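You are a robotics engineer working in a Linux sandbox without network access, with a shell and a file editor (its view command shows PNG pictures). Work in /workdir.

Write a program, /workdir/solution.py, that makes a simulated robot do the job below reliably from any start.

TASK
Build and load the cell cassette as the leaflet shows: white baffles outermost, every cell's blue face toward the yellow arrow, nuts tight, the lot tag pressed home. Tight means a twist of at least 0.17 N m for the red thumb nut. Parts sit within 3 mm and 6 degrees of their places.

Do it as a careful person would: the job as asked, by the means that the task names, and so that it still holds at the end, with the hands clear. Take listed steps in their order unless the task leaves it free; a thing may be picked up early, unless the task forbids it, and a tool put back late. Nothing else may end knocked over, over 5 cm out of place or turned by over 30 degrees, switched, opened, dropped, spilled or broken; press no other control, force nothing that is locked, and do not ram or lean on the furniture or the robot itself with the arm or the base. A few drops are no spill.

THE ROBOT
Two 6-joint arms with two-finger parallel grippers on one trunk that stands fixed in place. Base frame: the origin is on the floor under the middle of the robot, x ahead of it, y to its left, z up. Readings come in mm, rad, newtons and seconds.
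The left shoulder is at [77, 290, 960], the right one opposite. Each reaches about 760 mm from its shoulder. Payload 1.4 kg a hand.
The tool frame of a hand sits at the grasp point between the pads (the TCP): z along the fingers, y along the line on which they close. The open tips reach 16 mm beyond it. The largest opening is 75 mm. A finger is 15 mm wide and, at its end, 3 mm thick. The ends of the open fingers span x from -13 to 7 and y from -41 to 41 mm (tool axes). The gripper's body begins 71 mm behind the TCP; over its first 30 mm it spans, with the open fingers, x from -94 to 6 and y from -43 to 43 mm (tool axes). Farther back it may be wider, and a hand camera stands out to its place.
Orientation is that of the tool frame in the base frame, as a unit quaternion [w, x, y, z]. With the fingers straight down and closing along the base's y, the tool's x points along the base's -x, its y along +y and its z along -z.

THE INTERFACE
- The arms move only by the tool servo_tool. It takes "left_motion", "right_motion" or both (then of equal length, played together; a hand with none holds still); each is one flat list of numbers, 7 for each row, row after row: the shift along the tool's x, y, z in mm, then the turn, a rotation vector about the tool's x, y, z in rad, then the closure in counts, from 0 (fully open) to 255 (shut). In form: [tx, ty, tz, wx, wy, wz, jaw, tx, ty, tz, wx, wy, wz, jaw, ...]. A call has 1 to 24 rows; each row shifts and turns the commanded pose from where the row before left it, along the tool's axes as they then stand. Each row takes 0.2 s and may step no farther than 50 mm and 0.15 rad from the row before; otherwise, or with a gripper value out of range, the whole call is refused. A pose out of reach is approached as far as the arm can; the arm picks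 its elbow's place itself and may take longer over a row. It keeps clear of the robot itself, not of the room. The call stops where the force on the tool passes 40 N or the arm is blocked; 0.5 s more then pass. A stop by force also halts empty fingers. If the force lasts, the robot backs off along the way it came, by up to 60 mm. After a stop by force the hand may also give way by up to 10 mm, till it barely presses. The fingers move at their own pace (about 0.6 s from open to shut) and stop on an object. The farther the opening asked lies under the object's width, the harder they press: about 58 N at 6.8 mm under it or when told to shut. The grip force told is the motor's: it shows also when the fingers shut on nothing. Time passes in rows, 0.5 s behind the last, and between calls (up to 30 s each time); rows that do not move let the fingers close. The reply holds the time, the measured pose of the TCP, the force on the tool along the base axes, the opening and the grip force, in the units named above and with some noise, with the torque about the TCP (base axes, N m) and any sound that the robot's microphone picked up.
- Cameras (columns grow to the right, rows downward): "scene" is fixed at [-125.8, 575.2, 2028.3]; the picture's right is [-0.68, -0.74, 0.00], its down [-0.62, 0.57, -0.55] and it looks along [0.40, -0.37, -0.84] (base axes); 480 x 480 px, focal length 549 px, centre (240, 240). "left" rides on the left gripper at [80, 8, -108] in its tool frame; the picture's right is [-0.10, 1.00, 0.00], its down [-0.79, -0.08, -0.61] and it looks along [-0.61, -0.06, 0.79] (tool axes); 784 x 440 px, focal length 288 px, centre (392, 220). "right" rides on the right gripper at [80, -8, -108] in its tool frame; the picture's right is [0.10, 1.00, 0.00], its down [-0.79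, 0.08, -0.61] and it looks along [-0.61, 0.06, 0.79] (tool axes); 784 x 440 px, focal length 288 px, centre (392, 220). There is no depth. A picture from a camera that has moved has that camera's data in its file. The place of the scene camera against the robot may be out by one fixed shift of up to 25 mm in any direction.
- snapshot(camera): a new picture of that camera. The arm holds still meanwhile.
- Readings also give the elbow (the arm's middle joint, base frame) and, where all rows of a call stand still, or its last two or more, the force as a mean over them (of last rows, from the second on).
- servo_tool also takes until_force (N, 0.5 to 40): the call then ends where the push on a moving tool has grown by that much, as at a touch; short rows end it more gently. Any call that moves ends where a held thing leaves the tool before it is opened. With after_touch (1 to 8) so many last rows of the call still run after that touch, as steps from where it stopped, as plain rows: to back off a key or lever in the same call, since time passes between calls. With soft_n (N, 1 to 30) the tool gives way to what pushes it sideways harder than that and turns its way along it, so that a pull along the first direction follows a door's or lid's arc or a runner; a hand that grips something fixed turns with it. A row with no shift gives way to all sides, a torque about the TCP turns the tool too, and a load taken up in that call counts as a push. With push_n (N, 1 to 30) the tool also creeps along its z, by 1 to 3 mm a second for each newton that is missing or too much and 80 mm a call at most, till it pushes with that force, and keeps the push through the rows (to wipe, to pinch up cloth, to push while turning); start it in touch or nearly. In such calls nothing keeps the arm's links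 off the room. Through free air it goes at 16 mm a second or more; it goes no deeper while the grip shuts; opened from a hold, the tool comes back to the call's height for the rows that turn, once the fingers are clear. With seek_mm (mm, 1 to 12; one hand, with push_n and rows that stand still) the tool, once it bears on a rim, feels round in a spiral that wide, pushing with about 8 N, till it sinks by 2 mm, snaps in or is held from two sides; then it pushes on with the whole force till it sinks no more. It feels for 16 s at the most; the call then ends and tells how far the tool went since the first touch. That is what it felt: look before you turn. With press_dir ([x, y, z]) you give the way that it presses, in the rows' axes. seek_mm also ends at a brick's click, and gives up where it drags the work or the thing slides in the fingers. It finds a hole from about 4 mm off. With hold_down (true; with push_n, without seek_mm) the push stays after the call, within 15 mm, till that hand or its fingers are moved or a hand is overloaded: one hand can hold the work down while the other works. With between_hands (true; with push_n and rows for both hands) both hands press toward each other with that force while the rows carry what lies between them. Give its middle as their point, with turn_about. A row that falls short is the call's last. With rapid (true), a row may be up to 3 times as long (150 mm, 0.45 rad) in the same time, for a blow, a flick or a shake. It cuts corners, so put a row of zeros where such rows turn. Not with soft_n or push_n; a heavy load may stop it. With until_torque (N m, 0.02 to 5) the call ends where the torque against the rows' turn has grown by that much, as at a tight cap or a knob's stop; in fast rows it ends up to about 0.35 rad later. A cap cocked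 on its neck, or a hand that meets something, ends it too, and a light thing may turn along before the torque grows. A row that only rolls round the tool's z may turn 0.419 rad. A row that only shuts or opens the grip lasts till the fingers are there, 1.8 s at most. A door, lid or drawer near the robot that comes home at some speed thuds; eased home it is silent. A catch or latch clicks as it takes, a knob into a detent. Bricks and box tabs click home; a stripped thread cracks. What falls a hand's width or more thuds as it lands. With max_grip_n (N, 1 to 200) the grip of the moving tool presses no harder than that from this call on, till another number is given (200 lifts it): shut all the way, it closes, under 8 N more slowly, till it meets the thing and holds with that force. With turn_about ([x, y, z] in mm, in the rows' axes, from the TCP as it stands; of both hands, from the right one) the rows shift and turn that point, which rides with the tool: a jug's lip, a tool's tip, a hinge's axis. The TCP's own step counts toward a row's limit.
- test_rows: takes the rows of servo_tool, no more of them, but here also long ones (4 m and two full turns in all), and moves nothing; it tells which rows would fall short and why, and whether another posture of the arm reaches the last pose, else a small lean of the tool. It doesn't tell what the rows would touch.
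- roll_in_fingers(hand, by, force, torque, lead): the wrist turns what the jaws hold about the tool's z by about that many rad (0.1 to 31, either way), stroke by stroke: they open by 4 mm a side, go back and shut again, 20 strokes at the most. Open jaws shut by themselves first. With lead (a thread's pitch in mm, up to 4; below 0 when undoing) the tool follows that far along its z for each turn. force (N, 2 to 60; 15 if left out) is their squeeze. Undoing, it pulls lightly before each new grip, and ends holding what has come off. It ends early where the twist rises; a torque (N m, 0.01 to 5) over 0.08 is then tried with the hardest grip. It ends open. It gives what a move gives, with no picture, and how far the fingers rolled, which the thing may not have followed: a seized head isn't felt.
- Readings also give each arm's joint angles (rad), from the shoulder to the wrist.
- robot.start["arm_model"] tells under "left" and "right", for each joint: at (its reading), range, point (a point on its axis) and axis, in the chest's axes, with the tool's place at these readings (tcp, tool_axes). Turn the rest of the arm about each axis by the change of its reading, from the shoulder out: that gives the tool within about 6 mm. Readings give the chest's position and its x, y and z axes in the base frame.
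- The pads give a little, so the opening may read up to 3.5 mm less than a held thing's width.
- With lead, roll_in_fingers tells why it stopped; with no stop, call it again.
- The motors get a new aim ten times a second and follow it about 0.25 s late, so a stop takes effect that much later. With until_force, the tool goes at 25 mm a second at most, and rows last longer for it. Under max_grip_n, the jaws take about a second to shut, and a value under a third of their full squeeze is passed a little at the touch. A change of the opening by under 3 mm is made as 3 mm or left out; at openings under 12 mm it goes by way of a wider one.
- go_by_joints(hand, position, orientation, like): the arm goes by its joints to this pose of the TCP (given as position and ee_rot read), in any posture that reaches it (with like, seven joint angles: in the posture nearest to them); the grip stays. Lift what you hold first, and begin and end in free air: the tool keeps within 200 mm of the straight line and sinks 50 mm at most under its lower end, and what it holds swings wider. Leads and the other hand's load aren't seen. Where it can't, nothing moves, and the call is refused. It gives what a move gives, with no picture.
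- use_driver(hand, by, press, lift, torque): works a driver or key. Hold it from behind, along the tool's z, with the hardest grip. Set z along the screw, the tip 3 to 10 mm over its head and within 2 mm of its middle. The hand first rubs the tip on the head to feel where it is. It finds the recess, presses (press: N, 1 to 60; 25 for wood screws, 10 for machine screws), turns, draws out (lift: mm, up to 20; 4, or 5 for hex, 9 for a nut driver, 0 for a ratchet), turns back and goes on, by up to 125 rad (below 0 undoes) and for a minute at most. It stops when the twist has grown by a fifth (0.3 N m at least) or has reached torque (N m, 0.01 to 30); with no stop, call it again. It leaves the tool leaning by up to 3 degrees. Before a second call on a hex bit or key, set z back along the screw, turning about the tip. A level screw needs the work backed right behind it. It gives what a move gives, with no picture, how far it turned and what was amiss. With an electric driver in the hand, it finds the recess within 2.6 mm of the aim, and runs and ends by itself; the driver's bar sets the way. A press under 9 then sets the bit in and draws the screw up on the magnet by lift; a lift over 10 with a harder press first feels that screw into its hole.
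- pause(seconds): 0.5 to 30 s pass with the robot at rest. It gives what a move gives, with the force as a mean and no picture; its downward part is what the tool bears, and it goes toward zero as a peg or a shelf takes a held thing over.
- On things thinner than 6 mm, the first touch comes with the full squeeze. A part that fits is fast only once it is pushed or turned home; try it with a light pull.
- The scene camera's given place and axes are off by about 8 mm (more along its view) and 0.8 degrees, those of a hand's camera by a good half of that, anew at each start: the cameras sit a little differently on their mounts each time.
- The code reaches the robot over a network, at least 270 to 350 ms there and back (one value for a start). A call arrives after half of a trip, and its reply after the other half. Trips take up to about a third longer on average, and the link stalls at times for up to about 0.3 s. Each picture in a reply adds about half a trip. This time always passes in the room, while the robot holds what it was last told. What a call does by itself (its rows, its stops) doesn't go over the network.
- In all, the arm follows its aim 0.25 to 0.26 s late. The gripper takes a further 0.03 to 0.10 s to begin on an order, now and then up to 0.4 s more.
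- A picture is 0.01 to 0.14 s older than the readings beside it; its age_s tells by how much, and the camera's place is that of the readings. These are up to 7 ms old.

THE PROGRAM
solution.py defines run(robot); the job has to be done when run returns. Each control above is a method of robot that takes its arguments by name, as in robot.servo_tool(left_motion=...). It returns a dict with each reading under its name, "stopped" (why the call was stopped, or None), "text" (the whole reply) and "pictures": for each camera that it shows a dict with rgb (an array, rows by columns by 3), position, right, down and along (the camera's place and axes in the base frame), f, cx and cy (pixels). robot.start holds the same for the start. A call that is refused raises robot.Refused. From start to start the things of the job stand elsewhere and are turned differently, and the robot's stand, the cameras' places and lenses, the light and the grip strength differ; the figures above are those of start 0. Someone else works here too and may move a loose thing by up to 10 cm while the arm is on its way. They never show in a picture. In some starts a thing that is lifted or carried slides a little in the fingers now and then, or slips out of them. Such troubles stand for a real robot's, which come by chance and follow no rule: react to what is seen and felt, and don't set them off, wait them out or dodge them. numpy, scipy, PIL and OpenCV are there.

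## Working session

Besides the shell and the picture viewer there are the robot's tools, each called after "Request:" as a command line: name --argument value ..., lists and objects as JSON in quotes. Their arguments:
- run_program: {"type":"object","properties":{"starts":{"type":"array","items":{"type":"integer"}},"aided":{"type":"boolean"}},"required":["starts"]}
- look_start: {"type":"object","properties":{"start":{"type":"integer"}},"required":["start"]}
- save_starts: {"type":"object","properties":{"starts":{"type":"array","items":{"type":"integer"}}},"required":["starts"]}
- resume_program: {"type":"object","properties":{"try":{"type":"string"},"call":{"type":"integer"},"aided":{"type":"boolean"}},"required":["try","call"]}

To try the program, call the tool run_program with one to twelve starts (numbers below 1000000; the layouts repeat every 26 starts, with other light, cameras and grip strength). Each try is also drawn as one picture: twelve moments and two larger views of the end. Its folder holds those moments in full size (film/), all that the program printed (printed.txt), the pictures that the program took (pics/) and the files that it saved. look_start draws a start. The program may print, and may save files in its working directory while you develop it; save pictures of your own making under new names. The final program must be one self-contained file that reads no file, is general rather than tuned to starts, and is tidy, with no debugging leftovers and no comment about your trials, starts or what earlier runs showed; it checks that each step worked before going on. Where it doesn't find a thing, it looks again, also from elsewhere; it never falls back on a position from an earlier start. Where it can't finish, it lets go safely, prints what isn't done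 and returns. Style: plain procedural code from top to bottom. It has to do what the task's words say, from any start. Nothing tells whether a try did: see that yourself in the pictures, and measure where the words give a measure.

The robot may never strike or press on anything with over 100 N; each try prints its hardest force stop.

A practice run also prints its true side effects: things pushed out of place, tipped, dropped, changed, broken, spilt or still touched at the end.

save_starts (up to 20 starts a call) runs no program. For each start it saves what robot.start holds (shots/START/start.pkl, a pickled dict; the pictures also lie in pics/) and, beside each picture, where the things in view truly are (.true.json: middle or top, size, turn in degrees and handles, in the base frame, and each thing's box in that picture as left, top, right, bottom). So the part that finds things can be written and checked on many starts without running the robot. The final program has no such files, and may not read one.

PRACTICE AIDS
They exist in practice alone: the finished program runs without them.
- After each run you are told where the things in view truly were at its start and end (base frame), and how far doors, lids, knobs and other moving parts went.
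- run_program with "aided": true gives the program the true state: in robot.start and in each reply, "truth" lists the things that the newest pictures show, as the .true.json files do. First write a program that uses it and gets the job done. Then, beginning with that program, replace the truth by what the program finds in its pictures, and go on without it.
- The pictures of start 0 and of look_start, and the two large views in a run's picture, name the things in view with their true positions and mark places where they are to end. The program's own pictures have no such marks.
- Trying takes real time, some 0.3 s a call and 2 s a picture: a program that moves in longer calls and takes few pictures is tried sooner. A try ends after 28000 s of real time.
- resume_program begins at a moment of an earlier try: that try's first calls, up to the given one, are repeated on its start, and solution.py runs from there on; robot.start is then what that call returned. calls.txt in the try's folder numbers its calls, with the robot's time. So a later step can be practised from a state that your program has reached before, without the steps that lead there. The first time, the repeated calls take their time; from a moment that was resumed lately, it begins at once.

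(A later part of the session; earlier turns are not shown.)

Request:
run_program --starts '[181,183,185,187,189,191,193,195,197,199,201,203]' --aided false

```text
start 181: the program ran to its end; ended at 2206 s after 971 calls; force stops 0; side effects: none; picture: runs/042_start181/film.png
truly, at the start (base frame, mm): cassette base middle [491.0, 85.0, 790.0], turned -93.0 degrees; end plate middle [520.0, 455.0, 781.0], turned -92.0 degrees; side comb middle [409.0, 296.0, 747.0], turned -2.0 degrees; end plate middle [518.0, 401.0, 781.0], turned -92.0 degrees; side comb middle [430.0, 355.0, 747.0], turned -1.0 degrees; baffle plate middle [577.0, -192.0, 780.0], turned -106.0 degrees; half-cut solar cell middle [429.0, -150.0, 780.0], turned -106.0 degrees; half-cut solar cell middle [450.0, -156.0, 780.0], turned -106.0 degrees; half-cut solar cell middle [471.0, -162.0, 780.0], turned -106.0 degrees; half-cut solar cell middle [492.0, -168.0, 780.0], turned -106.0 degrees; half-cut solar cell middle [513.0, -174.0, 780.0], turned -106.0 degrees; half-cut solar cell middle [535.0, -180.0, 780.0], turned -106.0 degrees; half-cut solar cell middle [556.0, -186.0, 780.0], turned -106.0 degrees; baffle plate middle [598.0, -198.0, 780.0], turned -106.0 degrees; locking bar middle [349.0, 67.0, 745.0], turned 83.0 degrees; red thumb nut middle [351.0, -128.0, 747.0], turned -95.0 degrees
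truly, at the end (base frame, mm): cassette base middle [389.0, 75.0, 790.0], turned -77.0 degrees; end plate middle [419.0, -48.0, 783.0], turned -76.0 degrees; side comb middle [457.0, 78.0, 801.0], turned 104.0 degrees; end plate middle [365.0, 174.0, 783.0], turned -77.0 degrees; side comb middle [327.0, 48.0, 801.0], turned -76.0 degrees; baffle plate middle [414.0, -22.0, 782.0], turned -166.0 degrees; half-cut solar cell middle [407.0, -1.0, 782.0], turned -167.0 degrees; half-cut solar cell middle [390.0, 63.0, 782.0], turned -167.0 degrees; half-cut solar cell middle [398.0, 42.0, 782.0], turned -167.0 degrees; half-cut solar cell middle [383.0, 105.0, 782.0], turned -167.0 degrees; half-cut solar cell middle [404.0, 21.0, 782.0], turned -167.0 degrees; half-cut solar cell middle [386.0, 84.0, 782.0], turned -167.0 degrees; half-cut solar cell middle [377.0, 127.0, 782.0], turned -167.0 degrees; baffle plate middle [372.0, 149.0, 782.0], turned -167.0 degrees; locking bar middle [392.0, 62.0, 821.0], turned 103.0 degrees; red thumb nut middle [366.0, 174.0, 833.0], turned -113.0 degrees
Trying again: stopped in row 1 (left hand): the held thing left the tool; the commanded pose is now the measured one
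Trying again: bar is not where it was
The cassette is built and loaded.

start 183: the program ran to its end; ended at 2184 s after 978 calls; force stops 0; side effects: none; picture: runs/042_start183/film.png
truly, at the start (base frame, mm): cassette base middle [460.0, -27.0, 790.0], turned -88.0 degrees; end plate middle [486.0, 321.0, 781.0], turned -85.0 degrees; side comb middle [433.0, 149.0, 747.0], turned 3.0 degrees; end plate middle [491.0, 268.0, 781.0], turned -85.0 degrees; side comb middle [468.0, 203.0, 747.0], turned -3.0 degrees; baffle plate middle [551.0, -284.0, 780.0], turned -83.0 degrees; half-cut solar cell middle [398.0, -303.0, 780.0], turned -83.0 degrees; half-cut solar cell middle [420.0, -300.0, 780.0], turned -83.0 degrees; half-cut solar cell middle [442.0, -298.0, 780.0], turned -83.0 degrees; half-cut solar cell middle [464.0, -295.0, 780.0], turned -83.0 degrees; half-cut solar cell middle [486.0, -292.0, 780.0], turned -83.0 degrees; half-cut solar cell middle [507.0, -289.0, 780.0], turned -83.0 degrees; half-cut solar cell middle [529.0, -286.0, 780.0], turned -83.0 degrees; baffle plate middle [573.0, -281.0, 780.0], turned -83.0 degrees; locking bar middle [308.0, -42.0, 745.0], turned -92.0 degrees; red thumb nut middle [321.0, -206.0, 747.0], turned -70.0 degrees
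truly, at the end (base frame, mm): cassette base middle [458.0, -27.0, 790.0], turned -88.0 degrees; end plate middle [455.0, 75.0, 783.0], turned -88.0 degrees; side comb middle [525.0, -37.0, 801.0], turned 92.0 degrees; end plate middle [461.0, -154.0, 783.0], turned -88.0 degrees; side comb middle [391.0, -40.0, 801.0], turned -88.0 degrees; baffle plate middle [456.0, 49.0, 782.0], turned 1.0 degrees; half-cut solar cell middle [459.0, -39.0, 782.0], turned -178.0 degrees; half-cut solar cell middle [461.0, -105.0, 782.0], turned -178.0 degrees; half-cut solar cell middle [459.0, -17.0, 782.0], turned -178.0 degrees; half-cut solar cell middle [459.0, -61.0, 782.0], turned -178.0 degrees; half-cut solar cell middle [455.0, 27.0, 782.0], turned -179.0 degrees; half-cut solar cell middle [460.0, -83.0, 782.0], turned -178.0 degrees; half-cut solar cell middle [458.0, 5.0, 782.0], turned -178.0 degrees; baffle plate middle [460.0, -127.0, 782.0], turned -178.0 degrees; locking bar middle [458.0, -39.0, 821.0], turned -88.0 degrees; red thumb nut middle [461.0, -154.0, 833.0], turned -166.0 degrees
The cassette is built and loaded.

start 185: the program ran to its end; ended at 2668 s after 1164 calls; force stops 0; side effects: none; picture: runs/042_start185/film.png
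truly, at the start (base frame, mm): cassette base middle [470.0, 71.0, 790.0], turned -80.0 degrees; end plate middle [619.0, 489.0, 781.0], turned -92.0 degrees; side comb middle [510.0, 291.0, 747.0], turned 1.0 degrees; end plate middle [617.0, 435.0, 781.0], turned -92.0 degrees; side comb middle [574.0, 355.0, 747.0], turned 6.0 degrees; baffle plate middle [603.0, -219.0, 780.0], turned -98.0 degrees; half-cut solar cell middle [451.0, -198.0, 780.0], turned -98.0 degrees; half-cut solar cell middle [473.0, -201.0, 780.0], turned -98.0 degrees; half-cut solar cell middle [494.0, -204.0, 780.0], turned -98.0 degrees; half-cut solar cell middle [516.0, -207.0, 780.0], turned -98.0 degrees; half-cut solar cell middle [538.0, -210.0, 780.0], turned -98.0 degrees; half-cut solar cell middle [560.0, -213.0, 780.0], turned -98.0 degrees; half-cut solar cell middle [582.0, -216.0, 780.0], turned -98.0 degrees; baffle plate middle [625.0, -222.0, 780.0], turned -98.0 degrees; locking bar middle [317.0, 347.0, 745.0], turned -85.0 degrees; red thumb nut middle [369.0, -268.0, 747.0], turned -137.0 degrees
truly, at the end (base frame, mm): cassette base middle [469.0, 71.0, 790.0], turned -79.0 degrees; end plate middle [492.0, -54.0, 783.0], turned -80.0 degrees; side comb middle [405.0, 47.0, 801.0], turned -79.0 degrees; end plate middle [450.0, 171.0, 783.0], turned -79.0 degrees; side comb middle [536.0, 71.0, 801.0], turned 101.0 degrees; baffle plate middle [488.0, -27.0, 782.0], turned -169.0 degrees; half-cut solar cell middle [479.0, 16.0, 782.0], turned -169.0 degrees; half-cut solar cell middle [484.0, -6.0, 782.0], turned -169.0 degrees; half-cut solar cell middle [468.0, 81.0, 782.0], turned -170.0 degrees; half-cut solar cell middle [474.0, 37.0, 782.0], turned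 -169.0 degrees; half-cut solar cell middle [458.0, 124.0, 782.0], turned -170.0 degrees; half-cut solar cell middle [462.0, 102.0, 782.0], turned -170.0 degrees; half-cut solar cell middle [472.0, 59.0, 782.0], turned -170.0 degrees; baffle plate middle [455.0, 145.0, 782.0], turned -169.0 degrees; locking bar middle [471.0, 58.0, 821.0], turned 100.0 degrees; red thumb nut middle [492.0, -53.0, 833.0], turned 70.0 degrees
Trying again: stopped in row 4 (left hand): the held thing left the tool; the commanded pose is now the measured one
Trying again: stopped in row 4 (left hand): the held thing left the tool; the commanded pose is now the measured one
The cassette is built and loaded.

start 187: the program ran to its end; ended at 2439 s after 1053 calls; force stops 0; side effects: none; picture: runs/042_start187/film.png
truly, at the start (base frame, mm): cassette base middle [485.0, -8.0, 790.0], turned -80.0 degrees; end plate middle [537.0, 356.0, 781.0], turned -88.0 degrees; side comb middle [484.0, 200.0, 747.0], turned 175.0 degrees; end plate middle [539.0, 302.0, 781.0], turned -88.0 degrees; side comb middle [644.0, 475.0, 747.0], turned 171.0 degrees; baffle plate middle [535.0, -270.0, 780.0], turned -78.0 degrees; half-cut solar cell middle [384.0, -301.0, 780.0], turned -78.0 degrees; half-cut solar cell middle [406.0, -297.0, 780.0], turned -78.0 degrees; half-cut solar cell middle [427.0, -292.0, 780.0], turned -78.0 degrees; half-cut solar cell middle [449.0, -288.0, 780.0], turned -78.0 degrees; half-cut solar cell middle [470.0, -284.0, 780.0], turned -78.0 degrees; half-cut solar cell middle [492.0, -279.0, 780.0], turned -78.0 degrees; half-cut solar cell middle [513.0, -275.0, 780.0], turned -78.0 degrees; baffle plate middle [556.0, -266.0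, 780.0], turned -78.0 degrees; locking bar middle [325.0, -27.0, 745.0], turned 91.0 degrees; red thumb nut middle [664.0, 38.0, 747.0], turned 108.0 degrees
truly, at the end (base frame, mm): cassette base middle [403.0, -36.0, 790.0], turned -90.0 degrees; end plate middle [403.0, 66.0, 783.0], turned -90.0 degrees; side comb middle [470.0, -47.0, 801.0], turned 90.0 degrees; end plate middle [404.0, -163.0, 783.0], turned -90.0 degrees; side comb middle [337.0, -48.0, 801.0], turned -90.0 degrees; baffle plate middle [403.0, -136.0, 782.0], turned -180.0 degrees; half-cut solar cell middle [402.0, -114.0, 782.0], turned -180.0 degrees; half-cut solar cell middle [403.0, -26.0, 782.0], turned -180.0 degrees; half-cut solar cell middle [403.0, -70.0, 782.0], turned -180.0 degrees; half-cut solar cell middle [404.0, -92.0, 782.0], turned -180.0 degrees; half-cut solar cell middle [403.0, 18.0, 782.0], turned -180.0 degrees; half-cut solar cell middle [403.0, -48.0, 782.0], turned -180.0 degrees; half-cut solar cell middle [403.0, -4.0, 782.0], turned -180.0 degrees; baffle plate middle [401.0, 40.0, 782.0], turned 0.0 degrees; locking bar middle [403.0, -48.0, 821.0], turned 90.0 degrees; red thumb nut middle [402.0, 65.0, 833.0], turned 18.0 degrees
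The cassette is built and loaded.

start 189: the program ran to its end; ended at 3034 s after 902 calls; force stops 0; side effects: none; picture: runs/042_start189/film.png
truly, at the start (base frame, mm): cassette base middle [439.0, 101.0, 790.0], turned -84.0 degrees; end plate middle [529.0, 486.0, 781.0], turned -85.0 degrees; side comb middle [495.0, 307.0, 747.0], turned 0.0 degrees; end plate middle [534.0, 432.0, 781.0], turned -85.0 degrees; side comb middle [454.0, 350.0, 747.0], turned 1.0 degrees; baffle plate middle [567.0, -202.0, 780.0], turned -96.0 degrees; half-cut solar cell middle [414.0, -185.0, 780.0], turned -96.0 degrees; half-cut solar cell middle [435.0, -187.0, 780.0], turned -96.0 degrees; half-cut solar cell middle [457.0, -190.0, 780.0], turned -96.0 degrees; half-cut solar cell middle [479.0, -192.0, 780.0], turned -96.0 degrees; half-cut solar cell middle [501.0, -195.0, 780.0], turned -96.0 degrees; half-cut solar cell middle [523.0, -197.0, 780.0], turned -96.0 degrees; half-cut solar cell middle [545.0, -200.0, 780.0], turned -96.0 degrees; baffle plate middle [588.0, -204.0, 780.0], turned -96.0 degrees; locking bar middle [289.0, 99.0, 745.0], turned -94.0 degrees; red thumb nut middle [301.0, -208.0, 747.0], turned -78.0 degrees
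truly, at the end (base frame, mm): cassette base middle [489.0, 225.0, 790.0], turned -61.0 degrees; end plate middle [441.0, 314.0, 783.0], turned -61.0 degrees; side comb middle [490.0, 421.0, 747.0], turned 18.0 degrees; end plate middle [536.0, 490.0, 766.0], turned -166.0 degrees; side comb middle [445.0, 425.0, 747.0], turned 18.0 degrees; baffle plate middle [567.0, -202.0, 780.0], turned -96.0 degrees; half-cut solar cell middle [414.0, -185.0, 780.0], turned -96.0 degrees; half-cut solar cell middle [435.0, -187.0, 780.0], turned -96.0 degrees; half-cut solar cell middle [457.0, -190.0, 780.0], turned -96.0 degrees; half-cut solar cell middle [479.0, -192.0, 780.0], turned -96.0 degrees; half-cut solar cell middle [501.0, -195.0, 780.0], turned -96.0 degrees; half-cut solar cell middle [523.0, -197.0, 780.0], turned -96.0 degrees; half-cut solar cell middle [545.0, -200.0, 780.0], turned -96.0 degrees; baffle plate middle [588.0, -204.0, 780.0], turned -96.0 degrees; locking bar middle [289.0, 99.0, 745.0], turned -94.0 degrees; red thumb nut middle [301.0, -208.0, 747.0], turned -78.0 degrees
Trying again: stopped in row 8 (left hand): the held thing left the tool; the commanded pose is now the measured one
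Trying again: end plate 2 is not where it was
Giving up: too many attempts
Not done: end plate 2, comb 1, comb 2, baffle 1, baffle 2, cell 1, cell 2, cell 3, cell 4, cell 5, cell 6, cell 7, bar, nut 1, nut 2

start 191: the program ran to its end; ended at 2571 s after 1155 calls; force stops 0; side effects: none; picture: runs/042_start191/film.png
truly, at the start (base frame, mm): cassette base middle [495.0, 53.0, 790.0], turned -90.0 degrees; end plate middle [631.0, 435.0, 781.0], turned -95.0 degrees; side comb middle [535.0, 235.0, 747.0], turned -4.0 degrees; end plate middle [626.0, 381.0, 781.0], turned -95.0 degrees; side comb middle [617.0, 281.0, 747.0], turned 1.0 degrees; baffle plate middle [588.0, -235.0, 780.0], turned -73.0 degrees; half-cut solar cell middle [440.0, -280.0, 780.0], turned -73.0 degrees; half-cut solar cell middle [461.0, -274.0, 780.0], turned -73.0 degrees; half-cut solar cell middle [482.0, -267.0, 780.0], turned -73.0 degrees; half-cut solar cell middle [503.0, -261.0, 780.0], turned -73.0 degrees; half-cut solar cell middle [525.0, -255.0, 780.0], turned -73.0 degrees; half-cut solar cell middle [546.0, -248.0, 780.0], turned -73.0 degrees; half-cut solar cell middle [567.0, -242.0, 780.0], turned -73.0 degrees; baffle plate middle [609.0, -229.0, 780.0], turned -73.0 degrees; locking bar middle [365.0, 97.0, 745.0], turned 97.0 degrees; red thumb nut middle [615.0, 2.0, 747.0], turned -111.0 degrees
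truly, at the end (base frame, mm): cassette base middle [494.0, 53.0, 790.0], turned -90.0 degrees; end plate middle [494.0, -74.0, 783.0], turned -90.0 degrees; side comb middle [428.0, 40.0, 801.0], turned -90.0 degrees; end plate middle [495.0, 154.0, 783.0], turned -90.0 degrees; side comb middle [561.0, 40.0, 801.0], turned 90.0 degrees; baffle plate middle [496.0, -48.0, 782.0], turned -180.0 degrees; half-cut solar cell middle [494.0, 40.0, 782.0], turned -180.0 degrees; half-cut solar cell middle [495.0, -3.0, 782.0], turned -180.0 degrees; half-cut solar cell middle [495.0, 19.0, 782.0], turned 180.0 degrees; half-cut solar cell middle [493.0, 106.0, 782.0], turned -180.0 degrees; half-cut solar cell middle [492.0, -26.0, 782.0], turned -180.0 degrees; half-cut solar cell middle [494.0, 62.0, 782.0], turned 180.0 degrees; half-cut solar cell middle [496.0, 85.0, 782.0], turned 180.0 degrees; baffle plate middle [495.0, 129.0, 782.0], turned 180.0 degrees; locking bar middle [494.0, 39.0, 821.0], turned 90.0 degrees; red thumb nut middle [494.0, 154.0, 833.0], turned -156.0 degrees
Trying again: baffle 1 is not where it was
The cassette is built and loaded.

start 193: the program ran to its end; ended at 2760 s after 1210 calls; force stops 0; side effects: none; picture: runs/042_start193/film.png
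truly, at the start (base frame, mm): cassette base middle [530.0, -63.0, 790.0], turned -76.0 degrees; end plate middle [575.0, 318.0, 781.0], turned -76.0 degrees; side comb middle [490.0, 127.0, 747.0], turned -1.0 degrees; end plate middle [589.0, 266.0, 781.0], turned -76.0 degrees; side comb middle [464.0, 199.0, 747.0], turned 3.0 degrees; baffle plate middle [576.0, -372.0, 780.0], turned -100.0 degrees; half-cut solar cell middle [424.0, -344.0, 780.0], turned -100.0 degrees; half-cut solar cell middle [446.0, -348.0, 780.0], turned -100.0 degrees; half-cut solar cell middle [467.0, -352.0, 780.0], turned -100.0 degrees; half-cut solar cell middle [489.0, -356.0, 780.0], turned -100.0 degrees; half-cut solar cell middle [511.0, -360.0, 780.0], turned -100.0 degrees; half-cut solar cell middle [532.0, -364.0, 780.0], turned -100.0 degrees; half-cut solar cell middle [554.0, -368.0, 780.0], turned -100.0 degrees; baffle plate middle [597.0, -375.0, 780.0], turned -100.0 degrees; locking bar middle [340.0, -43.0, 745.0], turned -97.0 degrees; red thumb nut middle [752.0, -265.0, 747.0], turned -24.0 degrees
truly, at the end (base frame, mm): cassette base middle [410.0, 11.0, 790.0], turned -97.0 degrees; end plate middle [395.0, -115.0, 783.0], turned -96.0 degrees; side comb middle [343.0, 7.0, 801.0], turned -97.0 degrees; end plate middle [422.0, 112.0, 783.0], turned -97.0 degrees; side comb middle [475.0, -9.0, 801.0], turned 83.0 degrees; baffle plate middle [398.0, -89.0, 782.0], turned -7.0 degrees; half-cut solar cell middle [411.0, 20.0, 782.0], turned 173.0 degrees; half-cut solar cell middle [418.0, 64.0, 782.0], turned 173.0 degrees; half-cut solar cell middle [409.0, -1.0, 782.0], turned 173.0 degrees; half-cut solar cell middle [414.0, 42.0, 782.0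], turned 173.0 degrees; half-cut solar cell middle [401.0, -67.0, 782.0], turned 173.0 degrees; half-cut solar cell middle [404.0, -45.0, 782.0], turned 173.0 degrees; half-cut solar cell middle [405.0, -24.0, 782.0], turned 173.0 degrees; baffle plate middle [419.0, 86.0, 782.0], turned 173.0 degrees; locking bar middle [408.0, -2.0, 821.0], turned 83.0 degrees; red thumb nut middle [422.0, 111.0, 833.0], turned 149.0 degrees
The cassette is built and loaded.

start 195: the program ran to its end; ended at 2944 s after 1246 calls; force stops 0; side effects: none; picture: runs/042_start195/film.png
truly, at the start (base frame, mm): cassette base middle [450.0, 123.0, 790.0], turned -89.0 degrees; end plate middle [486.0, 481.0, 781.0], turned -78.0 degrees; side comb middle [629.0, 164.0, 747.0], turned -93.0 degrees; end plate middle [497.0, 429.0, 781.0], turned -78.0 degrees; side comb middle [390.0, 349.0, 747.0], turned -8.0 degrees; baffle plate middle [584.0, -200.0, 780.0], turned -89.0 degrees; half-cut solar cell middle [430.0, -202.0, 780.0], turned -89.0 degrees; half-cut solar cell middle [452.0, -202.0, 780.0], turned -89.0 degrees; half-cut solar cell middle [474.0, -202.0, 780.0], turned -89.0 degrees; half-cut solar cell middle [496.0, -201.0, 780.0], turned -89.0 degrees; half-cut solar cell middle [518.0, -201.0, 780.0], turned -89.0 degrees; half-cut solar cell middle [540.0, -201.0, 780.0], turned -89.0 degrees; half-cut solar cell middle [562.0, -200.0, 780.0], turned -89.0 degrees; baffle plate middle [606.0, -200.0, 780.0], turned -89.0 degrees; locking bar middle [572.0, 136.0, 745.0], turned 89.0 degrees; red thumb nut middle [294.0, 101.0, 747.0], turned -150.0 degrees
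truly, at the end (base frame, mm): cassette base middle [402.0, 114.0, 790.0], turned -75.0 degrees; end plate middle [376.0, 212.0, 783.0], turned -75.0 degrees; side comb middle [340.0, 85.0, 801.0], turned -75.0 degrees; end plate middle [434.0, -9.0, 783.0], turned -75.0 degrees; side comb middle [469.0, 119.0, 801.0], turned 105.0 degrees; baffle plate middle [428.0, 17.0, 782.0], turned -165.0 degrees; half-cut solar cell middle [409.0, 80.0, 782.0], turned -165.0 degrees; half-cut solar cell middle [403.0, 101.0, 782.0], turned -165.0 degrees; half-cut solar cell middle [415.0, 60.0, 782.0], turned -165.0 degrees; half-cut solar cell middle [397.0, 122.0, 782.0], turned -165.0 degrees; half-cut solar cell middle [386.0, 165.0, 782.0], turned -165.0 degrees; half-cut solar cell middle [392.0, 144.0, 782.0], turned -165.0 degrees; half-cut solar cell middle [420.0, 37.0, 782.0], turned -165.0 degrees; baffle plate middle [383.0, 187.0, 782.0], turned -165.0 degrees; locking bar middle [405.0, 101.0, 821.0], turned 105.0 degrees; red thumb nut middle [376.0, 212.0, 833.0], turned 159.0 degrees
Trying again: stopped in row 12 (left hand): the held thing left the tool; the commanded pose is now the measured one
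The cassette is built and loaded.

start 197: the program ran to its end; ended at 3218 s after 1411 calls; force stops 0; side effects: none; picture: runs/042_start197/film.png
truly, at the start (base frame, mm): cassette base middle [549.0, 159.0, 790.0], turned -73.0 degrees; end plate middle [505.0, 476.0, 781.0], turned -83.0 degrees; side comb middle [497.0, 568.0, 747.0], turned 165.0 degrees; end plate middle [512.0, 422.0, 781.0], turned -83.0 degrees; side comb middle [526.0, 367.0, 747.0], turned -3.0 degrees; baffle plate middle [619.0, -159.0, 780.0], turned -93.0 degrees; half-cut solar cell middle [465.0, -152.0, 780.0], turned -93.0 degrees; half-cut solar cell middle [487.0, -153.0, 780.0], turned -93.0 degrees; half-cut solar cell middle [509.0, -154.0, 780.0], turned -93.0 degrees; half-cut solar cell middle [531.0, -155.0, 780.0], turned -93.0 degrees; half-cut solar cell middle [553.0, -156.0, 780.0], turned -93.0 degrees; half-cut solar cell middle [575.0, -157.0, 780.0], turned -93.0 degrees; half-cut solar cell middle [597.0, -158.0, 780.0], turned -93.0 degrees; baffle plate middle [641.0, -160.0, 780.0], turned -93.0 degrees; locking bar middle [368.0, 53.0, 745.0], turned -94.0 degrees; red thumb nut middle [494.0, -47.0, 747.0], turned -51.0 degrees
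truly, at the end (base frame, mm): cassette base middle [487.0, 126.0, 790.0], turned -72.0 degrees; end plate middle [527.0, 5.0, 783.0], turned -72.0 degrees; side comb middle [555.0, 136.0, 801.0], turned 108.0 degrees; end plate middle [456.0, 223.0, 783.0], turned -72.0 degrees; side comb middle [428.0, 94.0, 801.0], turned -72.0 degrees; baffle plate middle [520.0, 31.0, 782.0], turned -162.0 degrees; half-cut solar cell middle [507.0, 73.0, 782.0], turned -162.0 degrees; half-cut solar cell middle [479.0, 157.0, 782.0], turned -162.0 degrees; half-cut solar cell middle [493.0, 115.0, 782.0], turned -162.0 degrees; half-cut solar cell middle [486.0, 135.0, 782.0], turned -162.0 degrees; half-cut solar cell middle [499.0, 93.0, 782.0], turned -162.0 degrees; half-cut solar cell middle [469.0, 177.0, 782.0], turned -162.0 degrees; half-cut solar cell middle [514.0, 52.0, 782.0], turned -162.0 degrees; baffle plate middle [465.0, 198.0, 782.0], turned 18.0 degrees; locking bar middle [491.0, 113.0, 821.0], turned -72.0 degrees; red thumb nut middle [527.0, 6.0, 833.0], turned 97.0 degrees
The cassette is built and loaded.

start 199: the program ran to its end; ended at 2938 s after 1221 calls; force stops 0; side effects: none; picture: runs/042_start199/film.png
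truly, at the start (base frame, mm): cassette base middle [483.0, 75.0, 790.0], turned 92.0 degrees; end plate middle [483.0, 449.0, 781.0], turned -71.0 degrees; side comb middle [390.0, 259.0, 747.0], turned -1.0 degrees; end plate middle [500.0, 398.0, 781.0], turned -71.0 degrees; side comb middle [453.0, 329.0, 747.0], turned 180.0 degrees; baffle plate middle [536.0, -170.0, 780.0], turned -90.0 degrees; half-cut solar cell middle [382.0, -170.0, 780.0], turned -90.0 degrees; half-cut solar cell middle [404.0, -170.0, 780.0], turned -90.0 degrees; half-cut solar cell middle [426.0, -170.0, 780.0], turned -90.0 degrees; half-cut solar cell middle [448.0, -170.0, 780.0], turned -90.0 degrees; half-cut solar cell middle [470.0, -170.0, 780.0], turned -90.0 degrees; half-cut solar cell middle [492.0, -170.0, 780.0], turned -90.0 degrees; half-cut solar cell middle [514.0, -170.0, 780.0], turned -90.0 degrees; baffle plate middle [558.0, -170.0, 780.0], turned -90.0 degrees; locking bar middle [338.0, 47.0, 745.0], turned -92.0 degrees; red thumb nut middle [296.0, -135.0, 747.0], turned 35.0 degrees
truly, at the end (base frame, mm): cassette base middle [361.0, 65.0, 790.0], turned 90.0 degrees; end plate middle [361.0, 192.0, 783.0], turned -90.0 degrees; side comb middle [428.0, 77.0, 801.0], turned 90.0 degrees; end plate middle [360.0, -36.0, 783.0], turned -90.0 degrees; side comb middle [294.0, 78.0, 801.0], turned -90.0 degrees; baffle plate middle [359.0, -10.0, 782.0], turned 179.0 degrees; half-cut solar cell middle [360.0, 143.0, 782.0], turned 0.0 degrees; half-cut solar cell middle [362.0, 121.0, 782.0], turned 0.0 degrees; half-cut solar cell middle [361.0, 100.0, 782.0], turned 0.0 degrees; half-cut solar cell middle [359.0, 12.0, 782.0], turned 0.0 degrees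; half-cut solar cell middle [359.0, 34.0, 782.0], turned 0.0 degrees; half-cut solar cell middle [362.0, 78.0, 782.0], turned 0.0 degrees; half-cut solar cell middle [361.0, 56.0, 782.0], turned 0.0 degrees; baffle plate middle [360.0, 166.0, 782.0], turned 180.0 degrees; locking bar middle [361.0, 77.0, 821.0], turned -91.0 degrees; red thumb nut middle [362.0, 192.0, 833.0], turned -154.0 degrees
Trying again: nut 1 is not where it was
The cassette is built and loaded.

start 201: the program ran to its end; ended at 2962 s after 1288 calls; force stops 0; side effects: none; picture: runs/042_start201/film.png
truly, at the start (base frame, mm): cassette base middle [539.0, -56.0, 790.0], turned -88.0 degrees; end plate middle [512.0, 348.0, 781.0], turned -69.0 degrees; side comb middle [519.0, 221.0, 747.0], turned -2.0 degrees; end plate middle [531.0, 297.0, 781.0], turned -69.0 degrees; side comb middle [564.0, 162.0, 747.0], turned 180.0 degrees; baffle plate middle [576.0, -307.0, 780.0], turned -82.0 degrees; half-cut solar cell middle [423.0, -328.0, 780.0], turned -82.0 degrees; half-cut solar cell middle [445.0, -325.0, 780.0], turned -82.0 degrees; half-cut solar cell middle [467.0, -322.0, 780.0], turned -82.0 degrees; half-cut solar cell middle [489.0, -319.0, 780.0], turned -82.0 degrees; half-cut solar cell middle [510.0, -316.0, 780.0], turned -82.0 degrees; half-cut solar cell middle [532.0, -313.0, 780.0], turned -82.0 degrees; half-cut solar cell middle [554.0, -310.0, 780.0], turned -82.0 degrees; baffle plate middle [597.0, -304.0, 780.0], turned -82.0 degrees; locking bar middle [380.0, 46.0, 745.0], turned -102.0 degrees; red thumb nut middle [396.0, -113.0, 747.0], turned -9.0 degrees
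truly, at the end (base frame, mm): cassette base middle [480.0, -104.0, 790.0], turned 175.0 degrees; end plate middle [352.0, -93.0, 783.0], turned 175.0 degrees; side comb middle [460.0, -169.0, 801.0], turned -5.0 degrees; end plate middle [580.0, -113.0, 783.0], turned 175.0 degrees; side comb middle [472.0, -36.0, 801.0], turned 175.0 degrees; baffle plate middle [379.0, -94.0, 782.0], turned 85.0 degrees; half-cut solar cell middle [400.0, -96.0, 782.0], turned 85.0 degrees; half-cut solar cell middle [422.0, -97.0, 782.0], turned 85.0 degrees; half-cut solar cell middle [510.0, -105.0, 782.0], turned 85.0 degrees; half-cut solar cell middle [444.0, -99.0, 782.0], turned 85.0 degrees; half-cut solar cell middle [489.0, -103.0, 782.0], turned 85.0 degrees; half-cut solar cell middle [466.0, -101.0, 782.0], turned 85.0 degrees; half-cut solar cell middle [533.0, -110.0, 782.0], turned 85.0 degrees; baffle plate middle [554.0, -109.0, 782.0], turned 85.0 degrees; locking bar middle [467.0, -104.0, 821.0], turned -5.0 degrees; red thumb nut middle [353.0, -93.0, 833.0], turned 144.0 degrees
Trying again: stopped in row 24 (right hand): the held thing left the tool; the commanded pose is now the measured one
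Trying again: stopped in row 3 (right hand): the held thing left the tool; the commanded pose is now the measured one
Trying again: stopped in row 18 (left hand): the held thing left the tool; the commanded pose is now the measured one
Trying again: base is not where it was
The cassette is built and loaded.

start 203: the program ran to its end; ended at 2669 s after 1148 calls; force stops 0; side effects: none; picture: runs/042_start203/film.png
truly, at the start (base frame, mm): cassette base middle [483.0, 55.0, 790.0], turned -86.0 degrees; end plate middle [556.0, 421.0, 781.0], turned -73.0 degrees; side comb middle [555.0, 237.0, 747.0], turned -2.0 degrees; end plate middle [571.0, 369.0, 781.0], turned -73.0 degrees; side comb middle [469.0, 288.0, 747.0], turned -3.0 degrees; baffle plate middle [594.0, -235.0, 780.0], turned -75.0 degrees; half-cut solar cell middle [445.0, -275.0, 780.0], turned -75.0 degrees; half-cut solar cell middle [466.0, -269.0, 780.0], turned -75.0 degrees; half-cut solar cell middle [488.0, -264.0, 780.0], turned -75.0 degrees; half-cut solar cell middle [509.0, -258.0, 780.0], turned -75.0 degrees; half-cut solar cell middle [530.0, -252.0, 780.0], turned -75.0 degrees; half-cut solar cell middle [551.0, -246.0, 780.0], turned -75.0 degrees; half-cut solar cell middle [573.0, -241.0, 780.0], turned -75.0 degrees; baffle plate middle [615.0, -229.0, 780.0], turned -75.0 degrees; locking bar middle [357.0, 70.0, 745.0], turned -90.0 degrees; red thumb nut middle [683.0, -110.0, 747.0], turned -45.0 degrees
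truly, at the end (base frame, mm): cassette base middle [483.0, 55.0, 790.0], turned -86.0 degrees; end plate middle [476.0, 156.0, 783.0], turned -86.0 degrees; side comb middle [551.0, 48.0, 801.0], turned 94.0 degrees; end plate middle [492.0, -71.0, 783.0], turned -86.0 degrees; side comb middle [418.0, 38.0, 801.0], turned -86.0 degrees; baffle plate middle [492.0, -45.0, 782.0], turned -176.0 degrees; half-cut solar cell middle [483.0, 65.0, 782.0], turned -176.0 degrees; half-cut solar cell middle [491.0, -23.0, 782.0], turned -176.0 degrees; half-cut solar cell middle [482.0, 87.0, 782.0], turned -176.0 degrees; half-cut solar cell middle [486.0, 43.0, 782.0], turned -176.0 degrees; half-cut solar cell middle [481.0, 109.0, 782.0], turned -176.0 degrees; half-cut solar cell middle [488.0, -1.0, 782.0], turned -176.0 degrees; half-cut solar cell middle [487.0, 21.0, 782.0], turned -176.0 degrees; baffle plate middle [480.0, 131.0, 782.0], turned -176.0 degrees; locking bar middle [484.0, 41.0, 821.0], turned 94.0 degrees; red thumb nut middle [476.0, 156.0, 833.0], turned 74.0 degrees
Trying again: comb 1 is not where it was
Trying again: stopped in row 6 (left hand): the held thing left the tool; the commanded pose is now the measured one
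The cassette is built and loaded.
```

```bash
cd /workdir && cat /tmp/chk.py | head -60 && cat /tmp/crops.py && ls runs/042_start189 && cat runs/042_start189/printed.txt && ls runs/042_start189/pics | wc -l
```

```text
import numpy as np
# true end states as printed by the run: base, end plates, combs, baffles, cells, bar, nut (x, y, z, yaw)
D={
180:"412 3 790 -104|438 101 783 -104;381 -120 783 -104|345 8 801 -104;474 -25 801 76|386 -94 782 166;432 76 782 166|420 34 782 166;404 -30 782 166;399 -52 782 166;414 13 782 166;408 -9 782 166;392 -72 782 166;425 55 782 166|409 -9 821 76|381 -120 833 0",
182:"430 17 790 -89|427 118 783 -89;434 -110 783 -89|364 2 801 -88;497 5 801 92|434 -84 782 -179;429 92 782 -178|429 25 782 -179;431 -62 782 -178;427 70 782 -179;429 4 782 -178;432 -40 782 -179;429 47 782 -179;430 -18 782 -179|430 4 821 -88|433 -110 833 0",
184:"498 39 790 96|484 166 783 -84;509 -62 783 -84|563 60 801 96;430 46 801 -84|507 -35 782 6;488 140 782 6|503 -13 782 6;502 9 782 6;493 97 782 6;499 30 782 6;498 53 782 6;495 75 782 6;488 118 782 6|496 52 821 96|508 -61 833 0",
186:"408 91 790 -90|409 -37 783 -90;407 192 783 -90|342 78 801 -89;475 79 801 90|411 -10 782 -179;409 166 782 -179|409 34 782 -179;407 56 782 -179;408 12 782 -180;407 100 782 -180;407 78 782 -180;407 122 782 -180;408 144 782 -180|408 77 821 -90|409 -36 833 0",
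188:"417 -30 790 -109|449 65 783 -109;376 -151 783 -109|349 -21 801 -109;475 -64 801 71|384 -126 782 -19;440 41 782 -19|411 -42 782 161;404 -62 782 161;391 -104 782 161;432 21 782 161;397 -83 782 161;419 -22 782 161;425 -1 782 161|412 -43 821 -109|450 65 833 0",
190:"404 -14 790 95|393 113 783 -85;412 -114 783 -85|336 -7 801 -85;469 5 801 95|409 -88 782 5;396 88 782 5|407 -66 782 5;396 66 782 5;397 42 782 5;402 0 782 5;399 20 782 5;403 -23 782 5;405 -44 782 5|402 -1 821 -85|412 -114 833 0",
192:"428 18 790 93|434 -83 783 -87;421 146 783 -87|494 36 801 93;361 28 801 -87|431 -56 782 3;424 119 782 3|431 -35 782 3;431 -12 782 3;428 9 782 3;426 32 782 3;425 76 782 3;424 98 782 3;427 54 782 3|428 31 821 -87|433 -83 833 0",
194:"492 110 790 70|459 15 783 -110;536 229 783 -110|560 99 801 70;434 144 801 -110|467 39 782 160;528 204 782 -20|499 121 782 -20;519 184 782 -20;483 80 782 -20;506 142 782 -20;490 101 782 -20;513 163 782 -20;474 60 782 -20|496 122 821 70|458 15 833 0",
196:"462 -75 790 93|467 -176 783 -87;456 52 783 -88|528 -59 801 93;395 -64 801 -87|464 -150 782 2;459 26 782 3|466 -128 782 2;464 -106 782 2;462 -40 782 2;459 -18 782 2;462 -62 782 2;461 -84 782 2;457 4 782 2|462 -63 821 93|456 52 833 0",
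198:"463 -10 790 81|484 116 783 -99;447 -110 783 -99|400 14 801 -99;531 -8 801 81|451 -84 782 -9;481 89 782 -9|453 -62 782 -9;462 -19 782 -9;457 -40 782 -9;465 3 782 -9;467 24 782 -9;471 47 782 -9;476 68 782 -10|466 3 821 81|484 115 833 0",
200:"444 -32 790 75|418 -130 783 -105;476 91 783 -105|383 -2 801 -105;512 -35 801 75|423 -104 782 -15;470 66 782 -15|431 -83 782 -15;459 23 782 -15;442 -40 782 -14;435 -62 782 -15;448 -19 782 -15;463 45 782 -15;453 2 782 -15|447 -19 821 -104|418 -130 833 0",
202:"476 29 790 -89|478 -99 783 -89;474 130 783 -89|409 15 801 -89;543 18 801 91|477 -72 782 -179;473 104 782 -179|476 -28 782 -179;474 82 782 -179;477 38 782 -179;475 60 782 -179;476 16 782 -179;477 -6 782 -179;476 -50 782 -179|477 17 821 -89|475 130 833 0"}
for k,s in D.items():
    G=[np.array([list(map(float,p.split())) for p in g.split(';')]) for g in s.split('|')]
    b=G[0][0]; a=np.radians(b[3]); R=np.array([[np.cos(a),np.sin(a)],[-np.sin(a),np.cos(a)]])
    L=[(g[:,:2]-b[:2])@R.T-(13,0) for g in G[1:]]
    want=[[(-114,0),(114,0)],[(0,-66.5),(0,66.5)],[(-88,0),(88,0)],[(22*i,0) for i in range(-3,4)],[(0,0)],[(-114,0),(114,0)]]
    err=[max(np.linalg.norm(np.array(w)-p,axis=1).min() for p in l) for l,w in zip(L,want)]
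    slots=sorted(np.round(L[3][:,0]/22).astype(int).tolist())
    cy=abs((G[4][:,3]-(b[3]-90)+180)%360-180).max()
    print(k,'worst mm',np.round(err,1),'slots ok',slots==list(range(-3,4)),'cell yaw err',cy)
print('--- refined frame')
from scipy.optimize import least_squares
allp=[]
for k,s in D.items():
    G=[np.array([list(map(float,p.split())) for p in g.split(';')]) for g in s.split('|')]
    b=G[0][0]
    def loc(p,g):
        a=np.radians(p[2]); R=np.array([[np.cos(a),np.sin(a)],[-np.sin(a),np.cos(a)]]); return (g[:,:2]-p[:2])@R.T-(13,0)
    def res(p):
        e,c,bar,nut=loc(p,G[1]),loc(p,G[2]),loc(p,G[5]),loc(p,G[6])
        return np.r_[(p-b[[0,1,3]])/0.29,(nut-np.c_[np.sign(nut[:,0])*114,[0]]).ravel()/0.33,bar.ravel()/0.5,(e-np.c_[np.sign(e[:,0])*114,[0,0]]).ravel()/0.6]
    p=least_squares(res,b[[0,1,3]]).x
    P=loc(p,np.r_[G[3],G[4]]); P[:,0]-=22*np.round(P[:,0]/22); allp.append(P)
    print(k,'worst plate',np.linalg.norm(P,axis=1).max().round(1),' across',abs(P[:,0]).max().round(1),' along',abs(P[:,1]).max().round(1))
P=np.concatenate(allp); print('std',P.std(0).round(2),'hist along',np.histogram(P[:,1],np.arange(-3,3.1,0.5))[0])
import glob,json,io,contextlib
import numpy as np, cv2
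with contextlib.redirect_stdout(io.StringIO()): exec(open('/tmp/chk.py').read().split("for k,s in D")[0])
def num(f): return int(f.split('/')[-1].split('_')[0])
rows=[]
for k,s in D.items():
    b=np.array(list(map(float,s.split('|')[0].split()))); a=np.radians(b[3]); R=np.array([[np.cos(a),-np.sin(a)],[np.sin(a),np.cos(a)]])
    fs=sorted(glob.glob(f'/workdir/runs/040_start{k}/pics/*t.json'),key=num)[::-1]
    cells=[]
    for (x,y,z),col in (((-141.3,-55.3,760),'y'),((-114,0,833),'r'),((114,0,833),'r')):
        P=np.r_[b[:2]+R@(x+13,y),z]; got=np.zeros((170,170,3),np.uint8)
        for f in fs:
            j=json.load(open(f)); d=P-j['position']; w=d@j['along']
            if not 40<w<(260 if col=='y' else 170): continue
            u,v=int(j['cx']+j['f']*(d@j['right'])/w),int(j['cy']+j['f']*(d@j['down'])/w)
            if not(50<u<734 and 50<v<390): continue
            im=cv2.imread(f[:-4]+'png'); c=im[v-45:v+45,u-45:u+45].astype(int)
            hsv=cv2.cvtColor(c.astype(np.uint8),cv2.COLOR_BGR2HSV)
            m=((hsv[...,1]>120)&(hsv[...,2]>40)&((abs(hsv[...,0].astype(int)-27)<9) if col=='y' else ((hsv[...,0]<8)|(hsv[...,0]>172))))
            if m.sum()<0.8*np.pi*((8 if col=='y' else 12)*j['f']/w)**2: continue
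            yy,xx=np.nonzero(m); u,v=np.clip(u-45+int(np.median(xx)),50,734),np.clip(v-45+int(np.median(yy)),50,390)
            got=cv2.resize(im[v-50:v+50,u-50:u+50],(170,170),interpolation=cv2.INTER_CUBIC); got=np.clip(got*(110/max(60,got.mean())),0,255).astype(np.uint8)
            cv2.putText(got,f'{k} {num(f)}/{num(fs[0])}',(2,12),0,0.42,(0,255,0),1); break
        cells.append(got)
    rows.append(np.hstack(cells))
cv2.imwrite('/workdir/v/crops.png',np.vstack([np.hstack(rows[i:i+3]) for i in range(0,12,3)]))
calls.txt
film
film.png
pics
printed.txt
solution.py
Trying again: stopped in row 8 (left hand): the held thing left the tool; the commanded pose is now the measured one
Trying again: end plate 2 is not where it was
Giving up: too many attempts
Not done: end plate 2, comb 1, comb 2, baffle 1, baffle 2, cell 1, cell 2, cell 3, cell 4, cell 5, cell 6, cell 7, bar, nut 1, nut 2
746
```

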